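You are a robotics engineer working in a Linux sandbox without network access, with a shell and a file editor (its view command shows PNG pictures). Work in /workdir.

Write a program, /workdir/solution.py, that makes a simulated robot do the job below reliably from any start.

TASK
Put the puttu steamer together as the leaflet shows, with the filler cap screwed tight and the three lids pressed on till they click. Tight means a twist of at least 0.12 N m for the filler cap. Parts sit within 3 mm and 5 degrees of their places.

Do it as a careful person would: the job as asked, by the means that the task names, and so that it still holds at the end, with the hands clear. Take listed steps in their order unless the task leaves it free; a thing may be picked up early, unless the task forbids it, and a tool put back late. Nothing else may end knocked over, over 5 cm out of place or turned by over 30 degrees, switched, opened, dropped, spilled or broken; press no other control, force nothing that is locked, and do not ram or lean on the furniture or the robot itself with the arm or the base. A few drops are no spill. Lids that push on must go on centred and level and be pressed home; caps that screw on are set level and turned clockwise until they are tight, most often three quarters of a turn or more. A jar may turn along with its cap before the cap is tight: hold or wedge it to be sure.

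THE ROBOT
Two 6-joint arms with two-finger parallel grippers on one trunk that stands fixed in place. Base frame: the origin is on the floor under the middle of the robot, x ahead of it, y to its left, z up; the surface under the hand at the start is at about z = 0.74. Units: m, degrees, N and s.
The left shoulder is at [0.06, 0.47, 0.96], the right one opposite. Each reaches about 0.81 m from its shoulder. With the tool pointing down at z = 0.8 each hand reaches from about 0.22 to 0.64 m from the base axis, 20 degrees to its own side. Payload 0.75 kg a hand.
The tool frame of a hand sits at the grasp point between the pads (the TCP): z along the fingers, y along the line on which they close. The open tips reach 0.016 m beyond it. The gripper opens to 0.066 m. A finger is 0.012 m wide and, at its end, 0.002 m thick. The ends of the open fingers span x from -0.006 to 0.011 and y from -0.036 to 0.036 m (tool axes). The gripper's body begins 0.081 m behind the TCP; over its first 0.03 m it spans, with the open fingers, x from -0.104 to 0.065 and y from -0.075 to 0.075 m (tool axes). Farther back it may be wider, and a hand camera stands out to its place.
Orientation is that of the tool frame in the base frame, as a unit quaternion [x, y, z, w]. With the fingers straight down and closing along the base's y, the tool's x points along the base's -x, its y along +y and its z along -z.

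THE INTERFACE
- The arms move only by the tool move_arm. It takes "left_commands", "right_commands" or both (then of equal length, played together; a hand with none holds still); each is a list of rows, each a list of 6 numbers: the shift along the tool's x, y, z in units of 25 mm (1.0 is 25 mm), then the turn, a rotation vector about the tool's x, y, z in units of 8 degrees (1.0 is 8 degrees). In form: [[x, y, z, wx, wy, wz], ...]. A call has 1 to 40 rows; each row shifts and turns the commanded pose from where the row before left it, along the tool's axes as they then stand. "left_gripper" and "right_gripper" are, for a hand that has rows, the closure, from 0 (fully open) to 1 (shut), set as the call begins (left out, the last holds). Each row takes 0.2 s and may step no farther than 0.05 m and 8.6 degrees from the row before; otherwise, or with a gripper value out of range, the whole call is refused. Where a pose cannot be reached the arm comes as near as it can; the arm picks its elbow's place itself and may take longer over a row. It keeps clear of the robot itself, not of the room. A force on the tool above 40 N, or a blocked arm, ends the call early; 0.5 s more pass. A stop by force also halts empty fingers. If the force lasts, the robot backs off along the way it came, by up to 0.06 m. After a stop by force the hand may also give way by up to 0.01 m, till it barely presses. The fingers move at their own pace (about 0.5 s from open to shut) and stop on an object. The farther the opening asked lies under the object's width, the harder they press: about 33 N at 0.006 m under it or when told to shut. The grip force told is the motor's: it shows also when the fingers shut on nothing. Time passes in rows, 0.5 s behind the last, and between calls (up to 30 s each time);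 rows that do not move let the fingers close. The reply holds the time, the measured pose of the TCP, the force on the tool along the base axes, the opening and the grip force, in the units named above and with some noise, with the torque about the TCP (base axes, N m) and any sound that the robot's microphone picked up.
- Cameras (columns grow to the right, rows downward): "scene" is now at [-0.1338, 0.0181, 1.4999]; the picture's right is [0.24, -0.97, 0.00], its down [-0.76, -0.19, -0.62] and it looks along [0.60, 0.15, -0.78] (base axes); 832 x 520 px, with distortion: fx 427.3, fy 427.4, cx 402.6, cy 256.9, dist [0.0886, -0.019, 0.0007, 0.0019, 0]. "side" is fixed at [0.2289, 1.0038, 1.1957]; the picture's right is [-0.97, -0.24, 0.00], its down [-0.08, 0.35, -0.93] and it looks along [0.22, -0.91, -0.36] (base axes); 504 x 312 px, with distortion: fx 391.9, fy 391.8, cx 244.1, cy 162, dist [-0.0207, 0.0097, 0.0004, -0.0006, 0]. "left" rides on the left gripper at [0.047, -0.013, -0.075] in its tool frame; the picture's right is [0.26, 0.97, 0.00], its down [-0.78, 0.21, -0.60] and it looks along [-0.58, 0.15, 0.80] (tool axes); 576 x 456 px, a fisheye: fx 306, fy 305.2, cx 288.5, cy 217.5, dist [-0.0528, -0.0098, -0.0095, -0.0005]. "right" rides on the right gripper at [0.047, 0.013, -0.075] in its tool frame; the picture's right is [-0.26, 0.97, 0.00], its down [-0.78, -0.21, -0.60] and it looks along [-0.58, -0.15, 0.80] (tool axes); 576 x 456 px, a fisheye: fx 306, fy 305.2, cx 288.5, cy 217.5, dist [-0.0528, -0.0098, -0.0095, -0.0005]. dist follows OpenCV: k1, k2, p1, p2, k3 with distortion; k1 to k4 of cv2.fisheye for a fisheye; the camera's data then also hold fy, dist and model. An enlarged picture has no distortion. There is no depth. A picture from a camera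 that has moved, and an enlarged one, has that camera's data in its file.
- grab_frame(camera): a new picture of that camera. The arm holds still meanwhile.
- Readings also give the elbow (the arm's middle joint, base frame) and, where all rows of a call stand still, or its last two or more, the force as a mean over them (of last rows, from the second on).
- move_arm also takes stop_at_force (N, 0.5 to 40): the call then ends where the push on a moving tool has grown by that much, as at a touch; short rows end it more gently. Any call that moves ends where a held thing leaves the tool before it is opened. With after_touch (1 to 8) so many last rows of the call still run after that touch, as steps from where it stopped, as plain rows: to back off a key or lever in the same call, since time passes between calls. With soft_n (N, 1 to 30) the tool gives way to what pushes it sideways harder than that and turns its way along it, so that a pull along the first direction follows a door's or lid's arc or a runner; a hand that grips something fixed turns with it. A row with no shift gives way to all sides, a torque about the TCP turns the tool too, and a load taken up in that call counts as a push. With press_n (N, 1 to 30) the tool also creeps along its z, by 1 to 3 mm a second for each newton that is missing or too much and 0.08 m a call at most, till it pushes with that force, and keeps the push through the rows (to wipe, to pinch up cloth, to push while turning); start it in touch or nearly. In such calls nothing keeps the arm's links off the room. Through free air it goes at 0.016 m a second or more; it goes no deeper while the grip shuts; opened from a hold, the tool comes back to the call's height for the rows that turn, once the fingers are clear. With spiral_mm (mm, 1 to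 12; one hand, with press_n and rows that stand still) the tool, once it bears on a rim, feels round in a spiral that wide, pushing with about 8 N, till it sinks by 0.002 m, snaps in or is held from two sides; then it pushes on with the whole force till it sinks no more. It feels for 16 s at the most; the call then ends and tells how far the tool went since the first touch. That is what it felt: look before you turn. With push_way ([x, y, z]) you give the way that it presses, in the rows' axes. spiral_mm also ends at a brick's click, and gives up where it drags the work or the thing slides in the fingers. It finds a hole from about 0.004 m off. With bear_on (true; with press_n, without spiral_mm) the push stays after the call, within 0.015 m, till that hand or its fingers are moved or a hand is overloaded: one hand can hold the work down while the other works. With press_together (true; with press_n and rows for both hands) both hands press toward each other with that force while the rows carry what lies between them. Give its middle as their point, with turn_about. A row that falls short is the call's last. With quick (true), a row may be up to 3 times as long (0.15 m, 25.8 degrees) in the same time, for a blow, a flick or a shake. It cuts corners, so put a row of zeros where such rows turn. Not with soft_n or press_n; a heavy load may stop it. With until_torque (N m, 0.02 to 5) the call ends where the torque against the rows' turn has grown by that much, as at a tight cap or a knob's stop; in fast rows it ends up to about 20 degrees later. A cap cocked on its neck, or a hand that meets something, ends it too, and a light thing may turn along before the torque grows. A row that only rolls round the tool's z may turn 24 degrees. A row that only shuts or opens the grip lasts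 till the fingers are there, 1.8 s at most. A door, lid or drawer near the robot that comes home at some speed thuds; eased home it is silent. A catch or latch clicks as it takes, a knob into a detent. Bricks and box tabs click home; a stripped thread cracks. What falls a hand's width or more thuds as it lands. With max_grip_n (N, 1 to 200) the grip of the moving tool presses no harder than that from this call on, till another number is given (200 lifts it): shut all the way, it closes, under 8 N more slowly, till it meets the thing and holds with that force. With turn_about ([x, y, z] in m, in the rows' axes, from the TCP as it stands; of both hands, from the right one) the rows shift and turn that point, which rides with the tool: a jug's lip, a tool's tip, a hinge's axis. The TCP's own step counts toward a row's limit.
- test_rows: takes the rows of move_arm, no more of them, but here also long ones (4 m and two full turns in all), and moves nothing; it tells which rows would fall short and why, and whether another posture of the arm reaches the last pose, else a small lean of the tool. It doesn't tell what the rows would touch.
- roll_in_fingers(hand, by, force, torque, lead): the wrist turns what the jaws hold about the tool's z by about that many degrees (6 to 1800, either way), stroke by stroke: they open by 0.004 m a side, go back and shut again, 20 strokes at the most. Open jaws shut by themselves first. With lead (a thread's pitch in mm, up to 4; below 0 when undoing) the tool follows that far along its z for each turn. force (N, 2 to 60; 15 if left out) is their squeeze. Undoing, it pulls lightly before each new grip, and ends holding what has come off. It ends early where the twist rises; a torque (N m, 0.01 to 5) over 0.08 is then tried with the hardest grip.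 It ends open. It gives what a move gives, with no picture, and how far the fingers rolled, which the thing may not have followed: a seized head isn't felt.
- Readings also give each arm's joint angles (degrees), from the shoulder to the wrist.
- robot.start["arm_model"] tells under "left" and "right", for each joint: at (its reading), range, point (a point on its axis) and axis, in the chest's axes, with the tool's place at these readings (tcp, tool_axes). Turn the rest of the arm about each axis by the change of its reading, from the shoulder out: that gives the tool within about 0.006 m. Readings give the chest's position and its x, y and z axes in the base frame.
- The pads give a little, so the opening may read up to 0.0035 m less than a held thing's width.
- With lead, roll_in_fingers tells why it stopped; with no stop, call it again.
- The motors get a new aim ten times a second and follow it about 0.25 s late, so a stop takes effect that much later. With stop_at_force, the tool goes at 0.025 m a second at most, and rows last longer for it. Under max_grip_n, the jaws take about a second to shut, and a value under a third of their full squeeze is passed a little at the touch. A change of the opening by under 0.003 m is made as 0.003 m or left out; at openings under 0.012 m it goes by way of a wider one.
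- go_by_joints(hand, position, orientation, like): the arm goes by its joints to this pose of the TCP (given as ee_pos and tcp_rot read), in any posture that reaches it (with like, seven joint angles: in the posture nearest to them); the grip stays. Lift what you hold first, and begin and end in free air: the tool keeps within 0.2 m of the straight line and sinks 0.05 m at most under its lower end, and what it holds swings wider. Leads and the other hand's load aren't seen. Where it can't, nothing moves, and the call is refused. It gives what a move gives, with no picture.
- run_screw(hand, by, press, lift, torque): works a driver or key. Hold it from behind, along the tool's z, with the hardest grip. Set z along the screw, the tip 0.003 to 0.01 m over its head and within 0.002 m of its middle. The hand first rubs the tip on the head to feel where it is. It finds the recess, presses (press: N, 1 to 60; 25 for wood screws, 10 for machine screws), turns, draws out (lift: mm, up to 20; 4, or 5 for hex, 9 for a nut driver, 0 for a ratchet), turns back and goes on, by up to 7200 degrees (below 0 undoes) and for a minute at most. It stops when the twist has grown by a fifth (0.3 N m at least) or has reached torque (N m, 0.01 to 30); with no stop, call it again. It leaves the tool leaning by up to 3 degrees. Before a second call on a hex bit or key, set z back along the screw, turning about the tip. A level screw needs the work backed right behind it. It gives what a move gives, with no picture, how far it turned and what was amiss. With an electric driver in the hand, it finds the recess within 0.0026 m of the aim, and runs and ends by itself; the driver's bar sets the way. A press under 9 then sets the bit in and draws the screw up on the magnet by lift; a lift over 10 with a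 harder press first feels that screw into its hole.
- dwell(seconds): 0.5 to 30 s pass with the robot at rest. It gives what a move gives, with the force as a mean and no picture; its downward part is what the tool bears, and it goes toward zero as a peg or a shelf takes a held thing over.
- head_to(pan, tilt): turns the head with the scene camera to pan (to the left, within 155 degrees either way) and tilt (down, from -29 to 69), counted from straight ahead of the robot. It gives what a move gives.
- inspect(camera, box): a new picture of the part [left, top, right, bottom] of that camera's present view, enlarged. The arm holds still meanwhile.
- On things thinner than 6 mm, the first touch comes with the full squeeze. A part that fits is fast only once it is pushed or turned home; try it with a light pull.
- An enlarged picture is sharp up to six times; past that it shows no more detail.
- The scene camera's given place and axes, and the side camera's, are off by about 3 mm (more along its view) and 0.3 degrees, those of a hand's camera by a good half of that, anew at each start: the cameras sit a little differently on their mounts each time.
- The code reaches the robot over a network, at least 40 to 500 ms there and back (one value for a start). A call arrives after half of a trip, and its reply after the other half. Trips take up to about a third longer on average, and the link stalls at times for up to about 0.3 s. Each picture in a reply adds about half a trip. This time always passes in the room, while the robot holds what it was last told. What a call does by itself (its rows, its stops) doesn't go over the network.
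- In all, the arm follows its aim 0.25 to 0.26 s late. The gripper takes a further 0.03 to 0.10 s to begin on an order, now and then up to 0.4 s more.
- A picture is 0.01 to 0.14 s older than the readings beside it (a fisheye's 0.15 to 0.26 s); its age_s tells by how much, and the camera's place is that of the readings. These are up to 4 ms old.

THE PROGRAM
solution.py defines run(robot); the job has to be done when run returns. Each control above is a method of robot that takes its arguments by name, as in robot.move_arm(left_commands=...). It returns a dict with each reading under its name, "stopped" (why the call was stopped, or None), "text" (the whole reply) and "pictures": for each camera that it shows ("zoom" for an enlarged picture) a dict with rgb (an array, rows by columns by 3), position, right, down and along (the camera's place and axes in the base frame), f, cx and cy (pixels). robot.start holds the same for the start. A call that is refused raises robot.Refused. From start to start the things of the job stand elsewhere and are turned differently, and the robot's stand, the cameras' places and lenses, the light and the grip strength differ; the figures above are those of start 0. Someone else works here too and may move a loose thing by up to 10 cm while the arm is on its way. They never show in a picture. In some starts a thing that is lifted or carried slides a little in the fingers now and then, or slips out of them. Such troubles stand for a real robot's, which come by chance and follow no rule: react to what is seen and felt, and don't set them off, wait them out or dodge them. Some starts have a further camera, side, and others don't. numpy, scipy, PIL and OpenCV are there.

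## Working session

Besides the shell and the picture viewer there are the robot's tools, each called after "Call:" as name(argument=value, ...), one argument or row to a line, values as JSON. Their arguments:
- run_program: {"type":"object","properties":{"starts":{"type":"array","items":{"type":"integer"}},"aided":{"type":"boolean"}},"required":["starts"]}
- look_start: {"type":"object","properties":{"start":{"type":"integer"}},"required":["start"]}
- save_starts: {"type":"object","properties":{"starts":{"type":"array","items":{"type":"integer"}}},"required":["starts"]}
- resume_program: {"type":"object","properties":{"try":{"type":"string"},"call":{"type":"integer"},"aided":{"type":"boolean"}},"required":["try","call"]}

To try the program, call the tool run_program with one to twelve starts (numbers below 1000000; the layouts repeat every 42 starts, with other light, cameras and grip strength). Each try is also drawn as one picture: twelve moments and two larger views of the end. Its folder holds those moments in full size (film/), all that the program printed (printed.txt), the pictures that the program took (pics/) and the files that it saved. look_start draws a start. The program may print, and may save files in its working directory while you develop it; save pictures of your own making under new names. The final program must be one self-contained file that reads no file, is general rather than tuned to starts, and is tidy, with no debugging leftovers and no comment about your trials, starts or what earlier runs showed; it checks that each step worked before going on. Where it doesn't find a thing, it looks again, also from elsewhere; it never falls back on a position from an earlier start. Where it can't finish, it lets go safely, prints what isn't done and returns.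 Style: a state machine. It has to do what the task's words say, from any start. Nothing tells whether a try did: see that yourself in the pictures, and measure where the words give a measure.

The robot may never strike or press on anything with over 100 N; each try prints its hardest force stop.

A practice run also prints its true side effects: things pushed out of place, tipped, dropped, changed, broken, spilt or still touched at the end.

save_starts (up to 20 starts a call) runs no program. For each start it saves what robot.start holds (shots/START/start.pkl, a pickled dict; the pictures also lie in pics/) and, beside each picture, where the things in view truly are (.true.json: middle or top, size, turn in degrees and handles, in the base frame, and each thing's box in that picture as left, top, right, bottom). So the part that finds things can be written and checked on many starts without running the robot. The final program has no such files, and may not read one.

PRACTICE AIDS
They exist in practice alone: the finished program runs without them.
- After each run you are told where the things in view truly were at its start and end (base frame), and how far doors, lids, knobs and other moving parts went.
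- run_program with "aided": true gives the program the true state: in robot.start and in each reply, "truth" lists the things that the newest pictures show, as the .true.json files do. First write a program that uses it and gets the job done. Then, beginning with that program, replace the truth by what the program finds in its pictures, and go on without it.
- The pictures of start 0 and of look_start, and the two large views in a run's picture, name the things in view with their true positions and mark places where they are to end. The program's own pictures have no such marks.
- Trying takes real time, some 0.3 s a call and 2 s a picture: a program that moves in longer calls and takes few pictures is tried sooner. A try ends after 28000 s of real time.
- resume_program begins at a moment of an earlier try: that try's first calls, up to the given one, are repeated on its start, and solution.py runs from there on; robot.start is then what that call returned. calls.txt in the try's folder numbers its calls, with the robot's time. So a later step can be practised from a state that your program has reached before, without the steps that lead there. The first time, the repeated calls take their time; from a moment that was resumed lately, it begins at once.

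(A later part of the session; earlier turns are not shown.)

View /workdir/tmp/m.png

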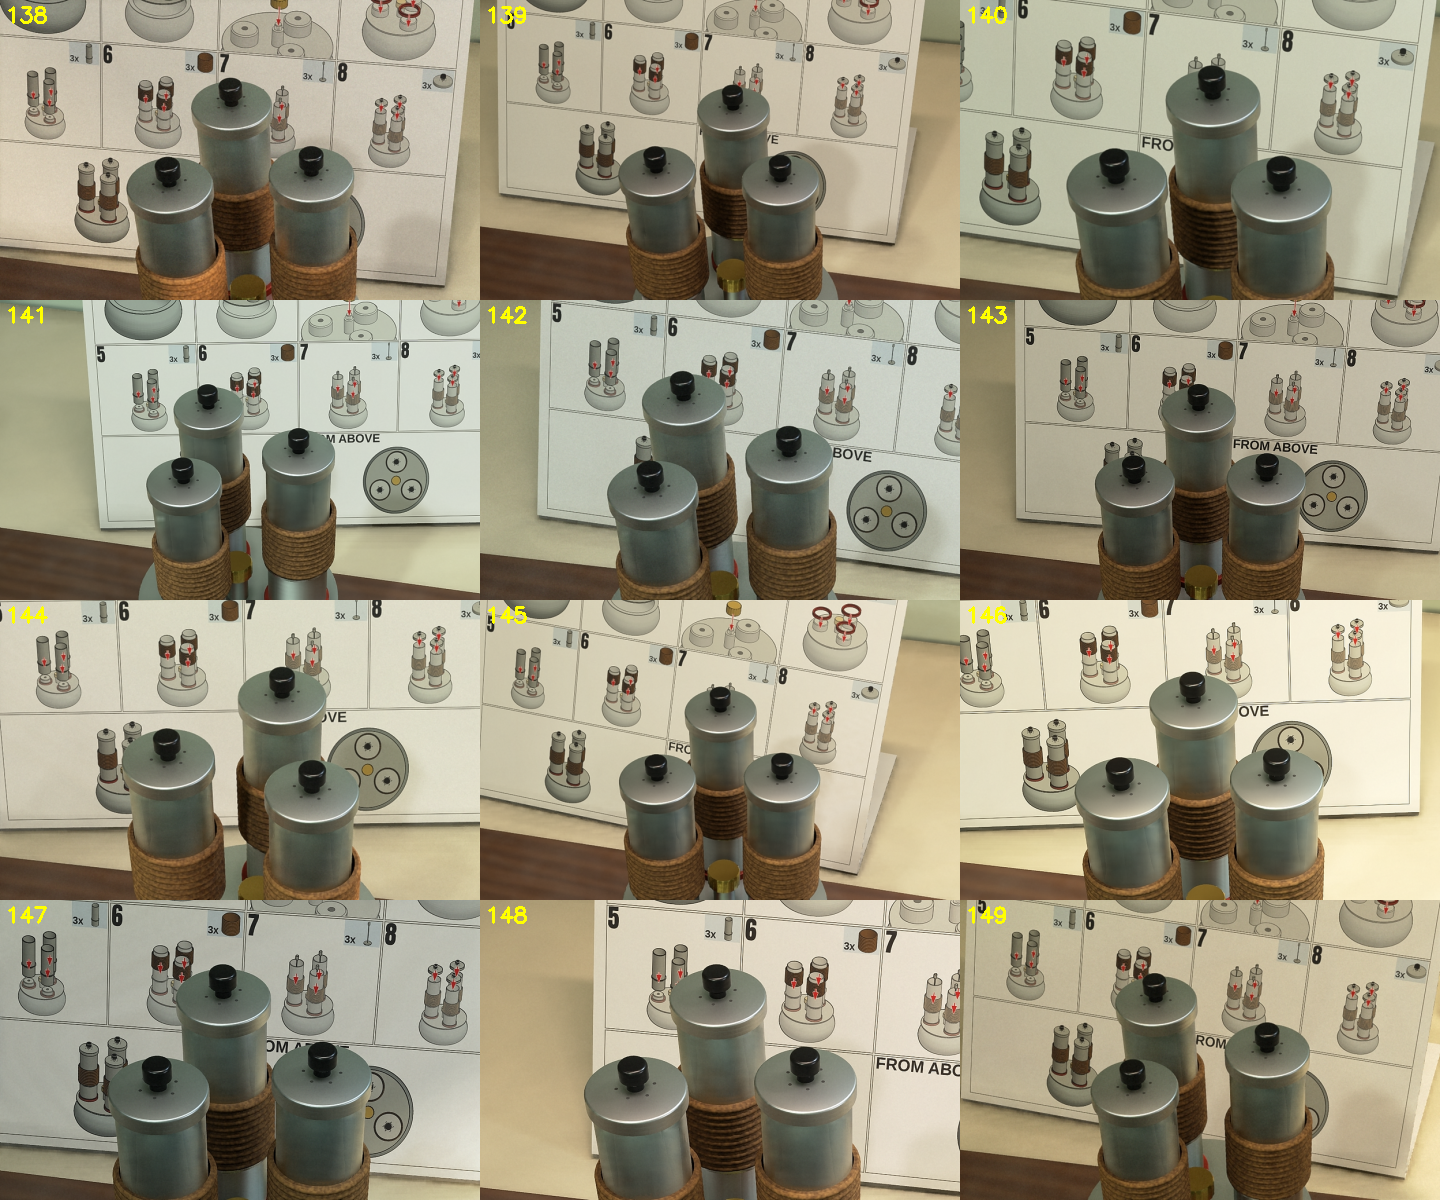

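View /workdir/runs/043_start144/film.png

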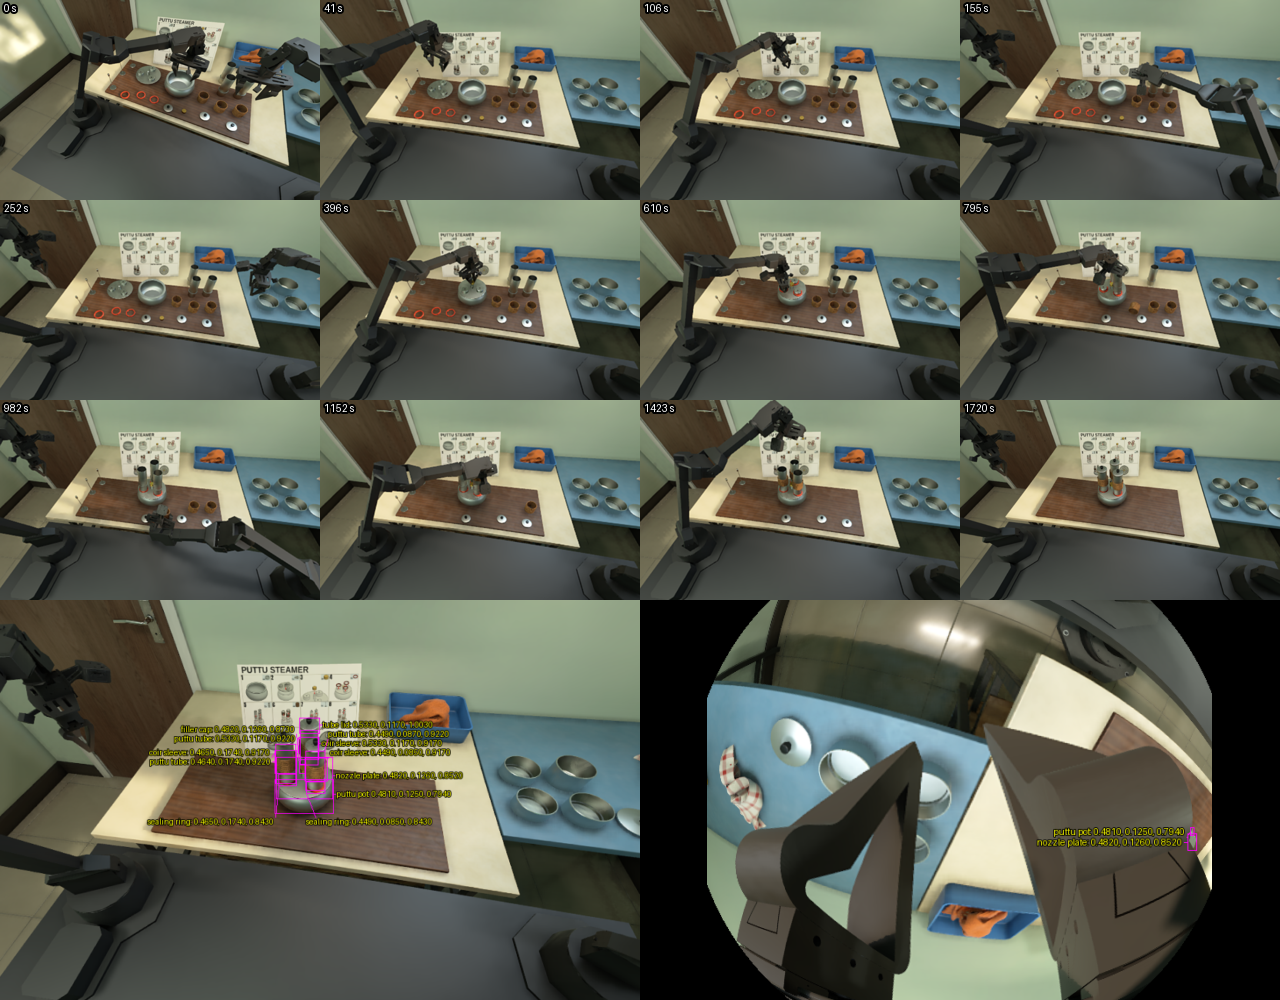

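```bash
cd /workdir; grep -l "sleeve doesn't go down" runs/*/printed.txt; grep -c "sleeve doesn't go down" runs/04[0-3]*/printed.txt | grep -v ":0"; python3 - <<'EOF'
import sys; sys.path.insert(0,'/workdir/dev')
import glob,os
for s in (138,144,149):
    d=f'/workdir/runs/043_start{s}'
    L=[l.split() for l in open(d+'/calls.txt')]
    print(s,len(L),len(glob.glob(d+'/pics/*.png')))
EOF
cat dev/show.py; awk '$2>700 && $2<1250' runs/043_start144/calls.txt | awk '{printf "%s:%s:%s ", $1,$2,substr($4,1,4)}' | cut -c1-5000
```

```text
runs/041_start123/printed.txt
runs/042_start131/printed.txt
runs/042_start135/printed.txt
runs/043_start138/printed.txt
runs/043_start144/printed.txt
runs/043_start149/printed.txt
runs/041_start123/printed.txt:1
runs/042_start131/printed.txt:2
runs/042_start135/printed.txt:3
runs/043_start138/printed.txt:3
runs/043_start144/printed.txt:8
runs/043_start149/printed.txt:3
138 581 144
144 861 246
149 595 138
exec(open('/workdir/dev/off.py').read())
run=sys.argv[1]; lo,hi=int(sys.argv[2]),int(sys.argv[3])
P=pics_of(run); ks=[k for k in P if lo<=k<=hi]
print([(k,P[k][-14:]) for k in ks])
mont([P[k] for k in ks],int(sys.argv[4]) if len(sys.argv)>4 else 2,'/workdir/tmp/m.png',float(sys.argv[5]) if len(sys.argv)>5 else 1.0,ks)
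360:702.4:move 361:702.5:grab 362:706.5:move 363:708.0:move 364:710.4:move 365:713.4:move 366:716.2:move 367:718.0:move 368:718.1:grab 369:718.2:insp 370:723.1:move 371:724.9:move 372:724.9:grab 373:725.0:insp 374:728.2:move 375:730.2:move 376:731.2:move 377:733.4:move 378:734.1:go_b 379:738.4:move 380:738.5:insp 381:739.0:insp 382:739.1:insp 383:739.3:insp 384:739.4:insp 385:739.5:insp 386:739.7:insp 387:740.3:insp 388:743.4:insp 389:744.3:insp 390:754.6:insp 391:755.0:insp 392:755.4:insp 393:756.5:go_b 394:760.4:move 395:760.4:grab 396:760.6:insp 397:766.9:go_b 398:770.5:move 399:771.3:go_b 400:775.6:move 401:775.6:grab 402:779.6:move 403:781.2:move 404:783.6:move 405:788.0:move 406:791.2:move 407:791.3:grab 408:791.4:insp 409:794.8:move 410:796.4:move 411:798.0:move 412:799.5:move 413:801.8:move 414:803.8:move 415:804.7:move 416:807.4:move 417:808.4:move 418:808.5:grab 419:808.6:insp 420:811.3:go_b 421:815.2:move 422:816.0:go_b 423:820.2:move 424:820.3:grab 425:824.2:move 426:825.5:move 427:828.0:move 428:832.4:move 429:835.4:move 430:837.4:move 431:837.5:grab 432:837.6:insp 433:840.7:move 434:842.8:move 435:843.6:move 436:846.5:move 437:847.4:go_b 438:852.1:move 439:852.9:go_b 440:857.0:move 441:857.1:grab 442:861.1:move 443:862.6:move 444:864.9:move 445:867.5:move 446:870.3:move 447:873.1:move 448:873.2:grab 449:873.3:insp 450:876.7:move 451:878.3:move 452:879.9:move 453:881.5:move 454:883.7:move 455:885.7:move 456:886.5:move 457:889.1:move 458:890.2:move 459:890.3:grab 460:890.5:insp 461:901.7:go_b 462:905.4:move 463:906.2:go_b 464:910.6:move 465:910.7:grab 466:914.5:move 467:916.0:move 468:918.3:move 469:923.2:move 470:926.8:move 471:926.9:grab 472:927.0:insp 473:931.2:move 474:933.4:move 475:934.6:move 476:936.8:move 477:938.7:move 478:938.8:grab 479:938.9:insp 480:940.7:grab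 481:940.8:insp 482:945.2:move 483:947.4:move 484:948.5:move 485:950.7:move 486:953.5:move 487:953.5:grab 488:953.6:insp 489:955.5:grab 490:955.6:insp 491:962.5:move 492:964.7:move 493:965.9:move 494:968.1:move 495:970.7:move 496:970.8:grab 497:970.9:insp 498:972.8:grab 499:972.9:insp 500:980.2:move 501:982.4:move 502:983.7:move 503:985.9:move 504:988.4:move 505:988.5:grab 506:988.6:insp 507:990.5:grab 508:990.6:insp 509:997.7:move 510:999.9:move 511:1001.0:move 512:1003.3:move 513:1005.8:move 514:1005.9:grab 515:1006.1:insp 516:1007.7:grab 517:1007.8:insp 518:1014.8:move 519:1017.0:move 520:1018.1:move 521:1020.4:move 522:1023.0:move 523:1023.0:grab 524:1023.1:insp 525:1024.8:grab 526:1024.9:insp 527:1031.8:move 528:1034.0:move 529:1035.1:move 530:1037.1:move 531:1039.7:move 532:1039.7:grab 533:1039.8:insp 534:1041.7:grab 535:1041.9:insp 536:1049.3:move 537:1051.5:move 538:1052.5:move 539:1055.1:move 540:1057.5:go_b 541:1062.7:move 542:1063.5:go_b 543:1070.4:move 544:1070.5:grab 545:1074.2:move 546:1075.6:move 547:1078.0:move 548:1081.9:move 549:1084.3:move 550:1086.7:move 551:1086.8:grab 552:1086.9:insp 553:1092.3:move 554:1093.9:move 555:1096.1:move 556:1098.4:move 557:1101.5:move 558:1103.7:move 559:1106.1:move 560:1109.5:move 561:1110.5:move 562:1113.5:move 563:1114.5:move 564:1114.5:grab 565:1114.7:insp 566:1117.5:go_b 567:1121.6:move 568:1121.7:grab 569:1125.3:move 570:1126.5:move 571:1128.9:move 572:1132.9:move 573:1135.9:move 574:1136.0:grab 575:1136.1:insp 576:1139.9:move 577:1142.1:move 578:1144.3:move 579:1147.3:move 580:1149.2:move 581:1151.7:move 582:1154.5:move 583:1157.5:move 584:1158.5:move 585:1161.9:move 586:1162.9:move 587:1163.0:grab 588:1163.1:insp 589:1167.8:go_b 590:1171.7:move 591:1172.5:go_b 592:1176.2:move 593:1176.2:grab 594:1179.7:move 595:1180.5:move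 596:1183.1:move 597:1183.9:go_b 598:1188.5:move 599:1188.5:insp 600:1189.1:insp 601:1189.2:insp 602:1189.4:insp 603:1189.5:insp 604:1189.6:insp 605:1189.8:insp 606:1193.7:go_b 607:1197.1:move 608:1197.2:grab 609:1200.7:move 610:1201.5:move 611:1204.0:move 612:1204.8:go_b 613:1209.0:move 614:1209.1:insp 615:1209.7:insp 616:1209.9:insp 617:1210.0:insp 618:1210.1:insp 619:1210.2:insp 620:1210.4:insp 621:1213.9:go_b 622:1217.4:move 623:1217.4:grab 624:1221.1:move 625:1222.7:move 626:1224.3:move 627:1225.5:move 628:1227.9:move 629:1230.7:move 630:1233.7:move 631:1233.7:grab 632:1233.8:insp 633:1236.9:move 634:1238.9:move 635:1240.1:move 636:1242.7:move 637:1244.3:go_b 638:1248.8:move 639:1249.6:go_b 
```

```bash
cd /workdir; python3 dev/show.py 043_start144 471 534 5 0.5; for r in 042_start135 042_start131 041_start123; do echo == $r; grep -v "followed\|settle\|fallen" runs/$r/log.txt | grep -B7 -A3 "sleeve doesn't go down" | cut -c1-170 | head -48; done
```

```text
[(471, '/523_right.png'), (472, 's/524_zoom.png'), (478, '/531_right.png'), (479, 's/532_zoom.png'), (480, '/533_right.png'), (481, 's/534_zoom.png'), (487, '/540_right.png'), (488, 's/541_zoom.png'), (489, '/542_right.png'), (490, 's/543_zoom.png'), (496, '/549_right.png'), (497, 's/550_zoom.png'), (498, '/551_right.png'), (499, 's/552_zoom.png'), (505, '/559_right.png'), (506, 's/560_zoom.png'), (507, '/561_right.png'), (508, 's/562_zoom.png'), (514, '/568_right.png'), (515, 's/569_zoom.png'), (516, '/570_right.png'), (517, 's/571_zoom.png'), (523, '/577_right.png'), (524, 's/578_zoom.png'), (525, '/579_right.png'), (526, 's/580_zoom.png'), (532, '/587_right.png'), (533, 's/588_zoom.png'), (534, '/589_right.png')]
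== 042_start135
 347  776.8 state carry [('sleeve', 2)] right cpu 105 wall 1514
 347  776.8 way 0.5661 [ 72.52  68.97  43.57 -29.15  76.17 -69.79] 0.0
 349  783.4 state align [('sleeve', 2)] right cpu 105 wall 1525
 351  783.4 look True 0 0.95/303 sleeve 0.97/175 | 0.97/183 sleeve 0.00/0 u 1.4 low:
 351  783.4 seen [-1.24 -2.7  27.65] 0.828 [ 0.02  0.75 -0.06 -0.36 -0.36 -0.17]
 352  787.6 state lower [('sleeve', 2)] right cpu 106 wall 1538
 353  789.0 lower -2.0 [2.4  1.87 9.3 ] [ 0.3 -0.5  2.3]
 353  789.0 TROUBLE the sleeve doesn't go down
 353  789.0 state recover [('sleeve', 2)] right cpu 106 wall 1541
 355  792.8 state carry [('sleeve', 2)] right cpu 106 wall 1548
 355  792.8 way 0.7758 [ 72.86  61.17  59.55 -34.31  59.5  -80.55] 0.0
 356  795.5 state align [('sleeve', 2)] right cpu 106 wall 1553
 358  795.5 look True 0 0.96/336 sleeve 0.98/175 | 0.98/172 sleeve 0.00/0 u 1.2 low:
 358  795.5 seen [ 1.    0.32 32.44] 0.4625 [-0.34 -0.04 -0.25  0.04 -0.56  0.02]
 363  802.9 state lower [('sleeve', 2)] right cpu 107 wall 1572
 364  804.5 lower -2.0 [ 0.23 -5.4  18.87] [ 4.  11.2  3.8]
 364  804.5 TROUBLE the sleeve doesn't go down
 364  804.5 state recover [('sleeve', 2)] right cpu 107 wall 1575
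 366  808.2 state carry [('sleeve', 2)] right cpu 107 wall 1581
 366  808.2 way 0.9987 [ 71.78  55.27  71.84 -39.04  43.81 -92.69] 0.0
--
 378  830.9 state carry [('sleeve', 2)] right cpu 109 wall 1626
 378  830.9 way 1.0988 [  69.04   50.94   80.91  -40.54   28.43 -109.01] 0.0
 379  833.9 state align [('sleeve', 2)] right cpu 109 wall 1632
 381  833.9 look True 0 0.94/229 sleeve 0.93/175 | 0.97/141 sleeve 0.00/0 u 0.9 low:
 381  833.9 seen [ 1.04  2.33 26.52] 1.1295 [ 0.05 -0.47  0.16  0.51  0.13  0.31]
 382  837.4 state lower [('sleeve', 2)] right cpu 110 wall 1642
 383  838.3 lower -2.0 [ 1.51  3.71 13.82] [-0.2 -5.1  3.3]
 383  838.3 TROUBLE the sleeve doesn't go down
 383  838.3 state recover [('sleeve', 2)] right cpu 110 wall 1643
 385  841.9 state carry [('sleeve', 2)] right cpu 110 wall 1651
 385  841.9 way 0.652 [51.38 71.69 38.58 31.29 80.99 62.21] 0.0
== 042_start131
 357  721.3 state carry [('sleeve', 1)] right cpu 82 wall 1438
 357  721.3 way 0.669 [  72.13   63.48   55.12  -31.21   41.75 -120.64] 0.0
 359  729.1 state align [('sleeve', 1)] right cpu 83 wall 1452
 361  729.1 look True 0 0.96/180 sleeve 0.96/172 | 0.64/71 sleeve 0.00/0 u 1.2 low:lid 0.55/59
 361  729.1 seen [-0.5  -0.49 31.06] 0.8551 [-0.57  0.49 -0.88  0.09 -1.08  0.1 ]
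 362  731.8 state lower [('sleeve', 1)] right cpu 83 wall 1459
 363  732.6 lower -2.0 [ 0.92 -0.06 15.29] [-0.1 -0.2  3. ]
 363  732.6 TROUBLE the sleeve doesn't go down
 363  732.6 state recover [('sleeve', 1)] right cpu 83 wall 1461
 365  735.9 state carry [('sleeve', 1)] right cpu 83 wall 1466
 365  735.9 way 0.3657 [  68.95   60.02   62.76  -21.13   28.65 -148.  ] 0.0
--
 418  851.9 state align [('sleeve', 2)] right cpu 95 wall 1678
 420  851.9 look True 0 0.98/273 sleeve 0.99/174 | 0.31/41 sleeve 0.00/0 u 1.8 low:
 420  851.9 look True 1 0.98/273 sleeve 0.99/174 | 0.31/41 sleeve 0.00/0 u 1.8 low:
 420  851.9 look True 3 0.98/273 sleeve 0.99/174 | 0.31/41 sleeve 0.00/0 u 1.7 low:
 420  851.9 seen [ 1.86  0.44 26.21] 0.6819 [-0.59 -0.36 -0.55 -0.09 -0.77 -0.03]
 421  854.9 state lower [('sleeve', 2)] right cpu 97 wall 1689
 422  856.4 lower -2.0 [ 2.15 -5.86 17.4 ] [-1.1 -6.6  2.4]
 422  856.4 TROUBLE the sleeve doesn't go down
 422  856.4 state recover [('sleeve', 2)] right cpu 97 wall 1692
 424  859.8 state carry [('sleeve', 2)] right cpu 97 wall 1697
 424  859.8 way 0.2108 [  67.31   59.84   62.96  -11.45   27.3  -156.45] 0.0
== 041_start123
 430  855.1 hook [-0.4  -2.23  3.25] [-1.51  0.23 -1.18  0.23  0.3   0.04] [-4.3  2.6 -3.1]
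 431  858.1 hook [-0.16 -4.03 -7.03] [-0.13 -0.66  0.96 -0.13  0.1   0.23] [ 1.3 -0.2 -0.2]
 432  860.0 hook [ -1.36   0.84 -13.29] [-1.06 -0.28  0.35 -0.    0.1   0.06] [-3.   2.5 -3.1]
 432  860.0 state lower [('sleeve', 2)] left cpu 97 wall 1672
 433  862.6 lower 71.7122 [-0.7  -0.63 71.56] [ 4.6 -3.4  1.5]
 434  865.4 lower 31.5611 [-0.45 -1.38 31.9 ] [ 5.4 -3.1  0.7]
 435  868.2 lower -2.0 [ 1.5  -3.31  8.43] [-2.2  2.2  7.4]
 435  868.2 TROUBLE the sleeve doesn't go down
 435  868.2 state recover [('sleeve', 2)] left cpu 97 wall 1693
 437  872.7 state carry [('sleeve', 2)] left cpu 97 wall 1707
 437  872.7 way 3.6382 [-34.92  45.61  57.62  16.89  80.41  82.18] 0.03
```

View /workdir/tmp/m.png

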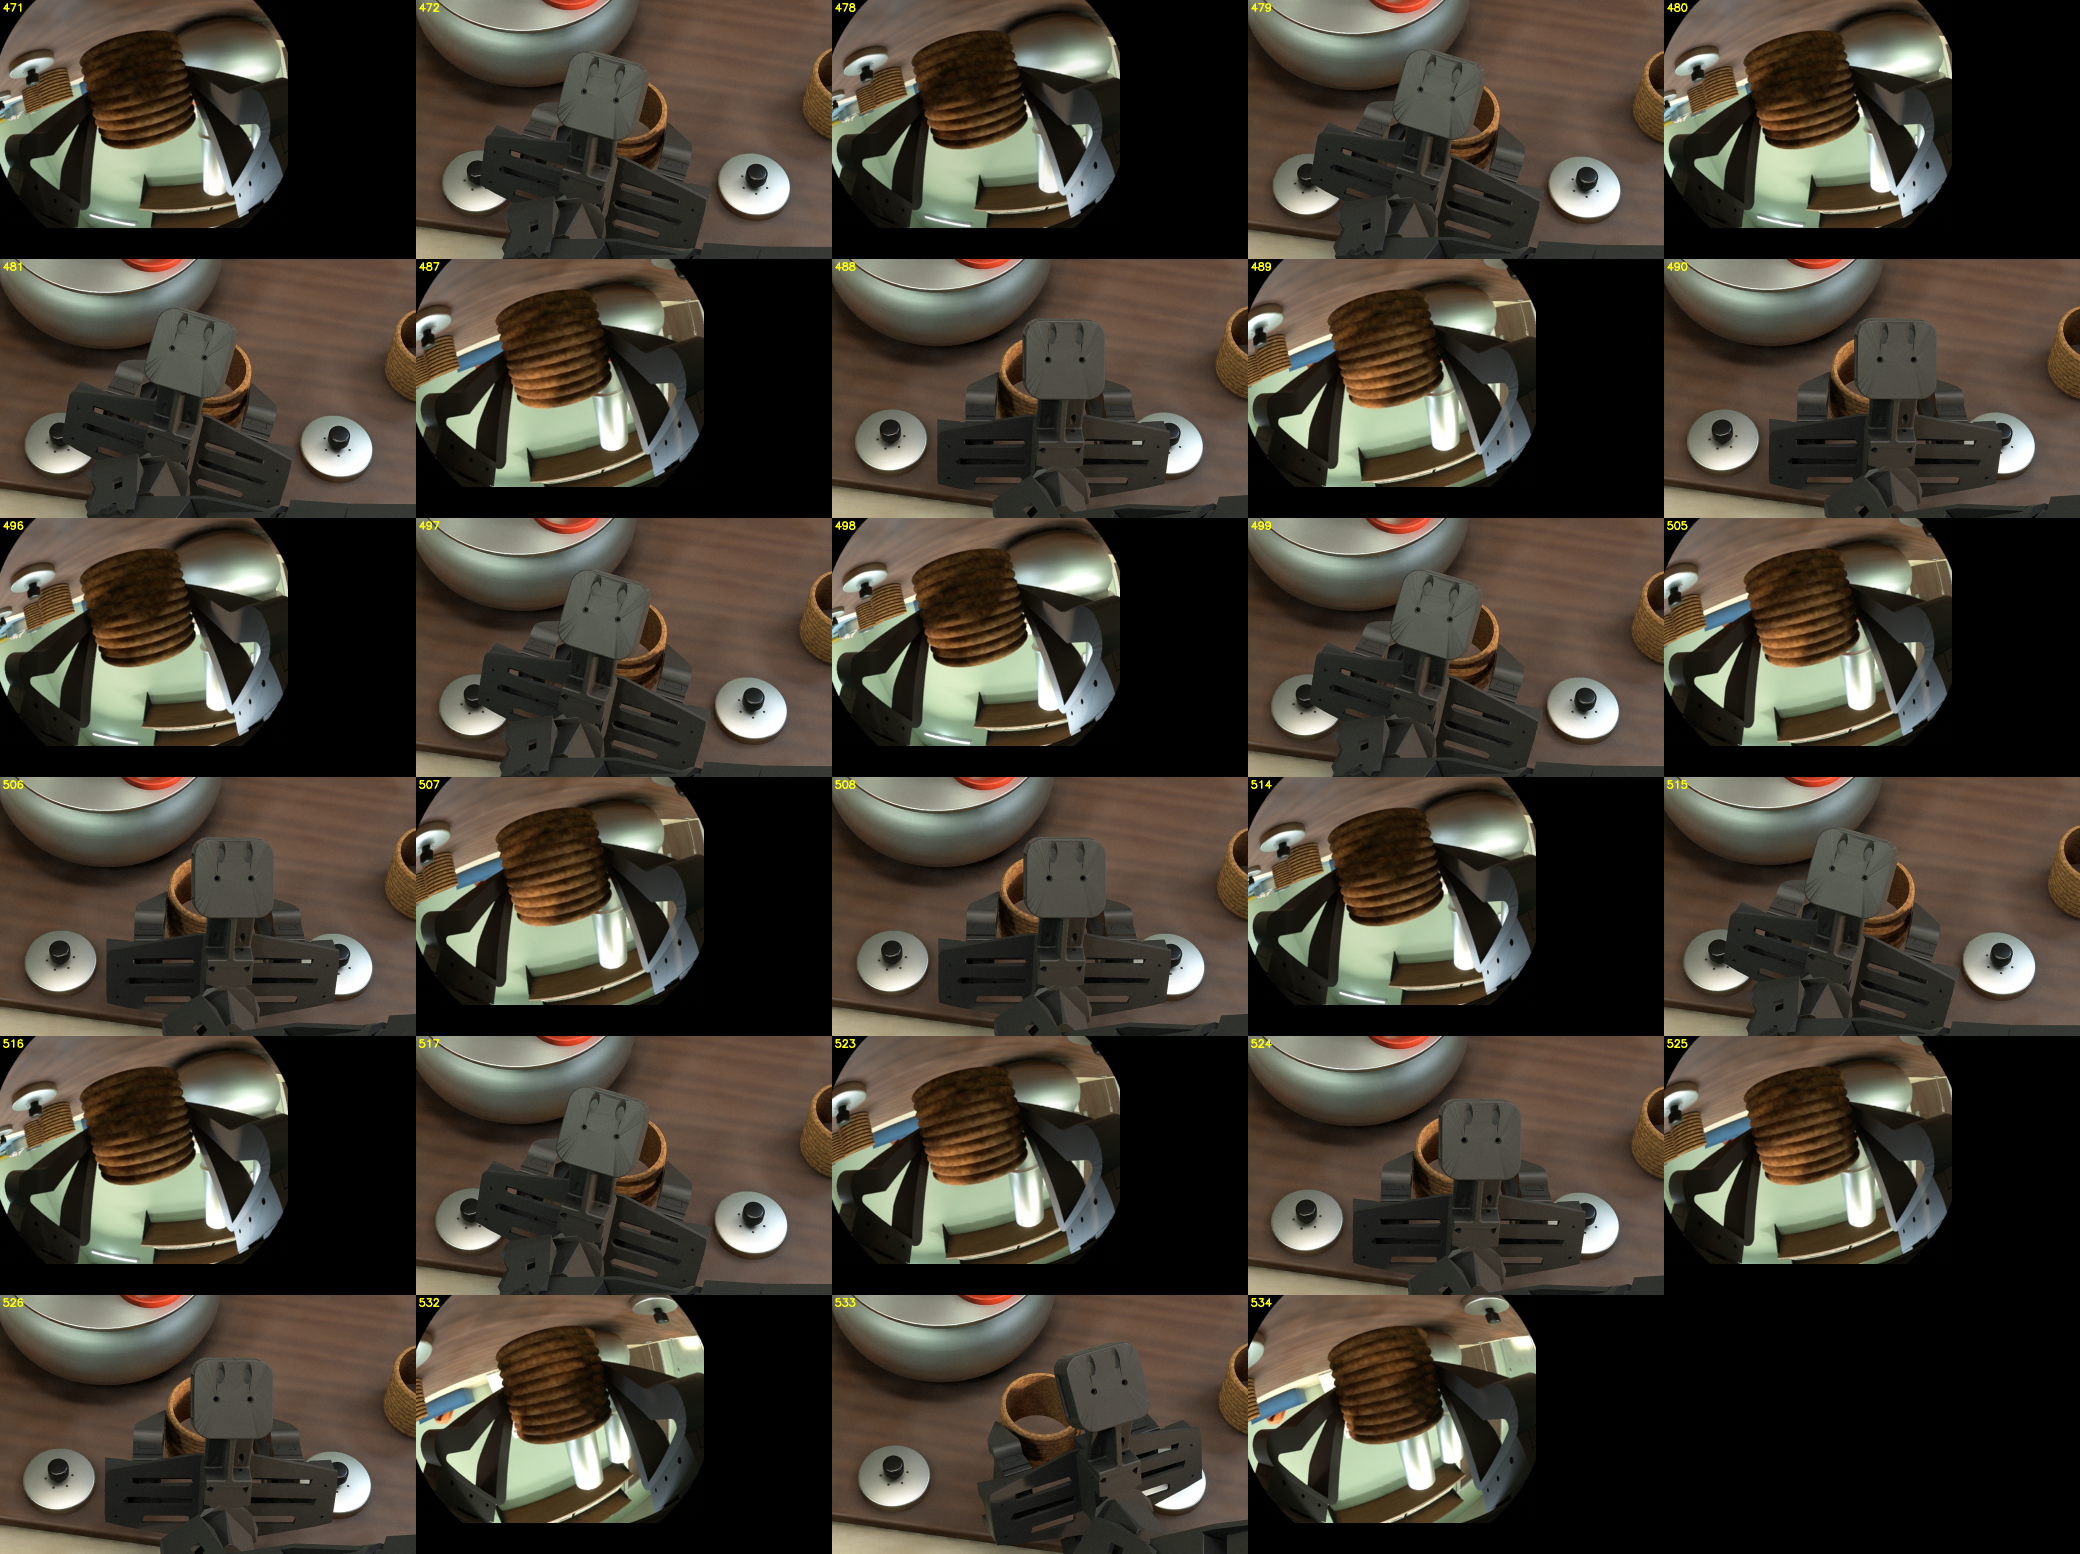

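```bash
cd /workdir; python3 dev/show.py 043_start144 335 396 6 0.42; awk '$2>640 && $2<735' runs/043_start144/calls.txt | awk '{printf "%s:%s:%s ", $1,$2,substr($4,1,4)}'; echo; grep -A1 -B1 "^ 353 \|^ 364 \|^ 383 " runs/042_start135/log.txt | grep followed | cut -c1-330; sed -n '/def lower_to/,/return/p' solution.py
```

```text
[(339, 's/385_left.png'), (347, 's/394_left.png'), (348, 's/395_zoom.png'), (355, 's/402_left.png'), (356, 's/403_zoom.png'), (361, '/408_right.png'), (368, '/416_right.png'), (369, 's/417_zoom.png'), (372, '/420_right.png'), (373, 's/421_zoom.png'), (380, 's/428_zoom.png'), (381, 's/429_zoom.png'), (382, 's/430_zoom.png'), (383, 's/431_zoom.png'), (384, 's/432_zoom.png'), (385, 's/433_zoom.png'), (386, 's/434_zoom.png'), (387, 's/435_zoom.png'), (388, 's/436_zoom.png'), (389, 's/437_zoom.png'), (390, 's/438_zoom.png'), (391, 's/440_zoom.png'), (392, 's/441_zoom.png'), (395, '/444_right.png'), (396, 's/445_zoom.png')]
326:641.3:move 327:641.4:grab 328:641.6:insp 329:644.8:move 330:644.8:grab 331:645.0:insp 332:647.7:move 333:648.7:move 334:651.3:move 335:652.2:go_b 336:656.7:move 337:657.5:go_b 338:661.7:move 339:661.8:grab 340:665.8:move 341:667.4:move 342:669.0:move 343:671.3:move 344:674.5:move 345:677.3:move 346:679.3:move 347:679.4:grab 348:679.6:insp 349:682.8:move 350:685.0:move 351:687.0:move 352:687.8:move 353:690.4:move 354:691.5:move 355:691.6:grab 356:691.8:insp 357:694.1:go_b 358:698.0:move 359:698.8:go_b 360:702.4:move 361:702.5:grab 362:706.5:move 363:708.0:move 364:710.4:move 365:713.4:move 366:716.2:move 367:718.0:move 368:718.1:grab 369:718.2:insp 370:723.1:move 371:724.9:move 372:724.9:grab 373:725.0:insp 374:728.2:move 375:730.2:move 376:731.2:move 377:733.4:move 378:734.1:go_b 
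 353  789.0 followed 0.03 False [ 72.67  69.14  43.8  -29.58  75.68 -69.14] [ 0.14  1.16 -0.01  0.09 -0.34  0.26] [ 0.13  1.17  0.12 -0.1  -0.72  0.73] [ 0.02  0.2   0.01 -0.02 -0.12  0.12] [ 0.18  0.75 -0.01 -0.29 -0.62  0.42] [-0.09  0.03 -0.28  0.02 -0.09  0.02]
 355  792.8 followed 0.07 True [ 72.53  66.83  43.71 -29.52  77.11 -70.06] [ 0.03  0.33  0.38  0.04 -0.67  0.74] [ 0.   -1.15 -0.11  0.14  1.08 -0.66] [ 0.   -0.28 -0.04  0.04  0.27 -0.17] [-0.07 -2.09 -0.38 -0.03 -0.47  0.62] [-0.09  0.03 -0.28  0.02 -0.09  0.02]
 364  804.5 followed 0.03 False [ 73.02  61.49  59.6  -34.97  59.44 -79.9 ] [ 0.36  2.94 -1.14 -1.2  -1.68  0.96] [ 0.25  2.52 -0.12 -1.34 -2.03  2.52] [ 0.03  0.31 -0.03 -0.16 -0.24  0.31] [ 0.43  2.82 -1.84 -1.71 -2.33  1.51] [-0.07  0.29 -0.22 -0.13 -0.43  0.42]
 366  808.2 followed 0.07 True [ 72.63  57.48  60.66 -33.43  62.06 -81.61] [-0.05  2.13 -0.85 -0.85 -2.25  2.29] [ 0.   -1.03 -0.13  0.34  0.96 -0.75] [ 0.   -0.51 -0.08  0.17  0.48 -0.37] [-0.12  0.12 -1.56 -1.07 -2.42  2.57] [-0.07  0.29 -0.22 -0.13 -0.43  0.42]
 383  838.3 followed 0.03 False [  69.19   51.35   80.52  -40.64   28.98 -109.14] [ 0.18  1.81 -0.   -1.44 -0.26  1.56] [ 0.18  1.84 -0.05 -1.45 -0.26  1.56] [ 0.03  0.31 -0.02 -0.24 -0.04  0.26] [ 0.27  2.04 -0.44 -2.16 -1.07  2.4 ] [-0.05  0.59 -0.35 -0.44 -0.53  0.7 ]
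 385  841.9 followed 0.07 True [  69.     48.33   80.47  -37.88   30.11 -112.26] [ 0.01  0.88  0.42 -0.81 -0.23  0.82] [ 0.   -1.2  -0.07  1.38  0.98 -1.6 ] [ 0.   -0.6  -0.04  0.68  0.5  -0.79] [-0.04 -0.63 -0.41 -1.23 -0.58  1.38] [-0.05  0.59 -0.35 -0.44 -0.53  0.7 ]
    def lower_to(self, height, speed):
        """Lower the held part along the axis of its seat; tells by how much it fell short."""
        self.arm.go_straight([self.tool_over_seat(height)], speed, free=False)
        return self.offset[2] - height
```

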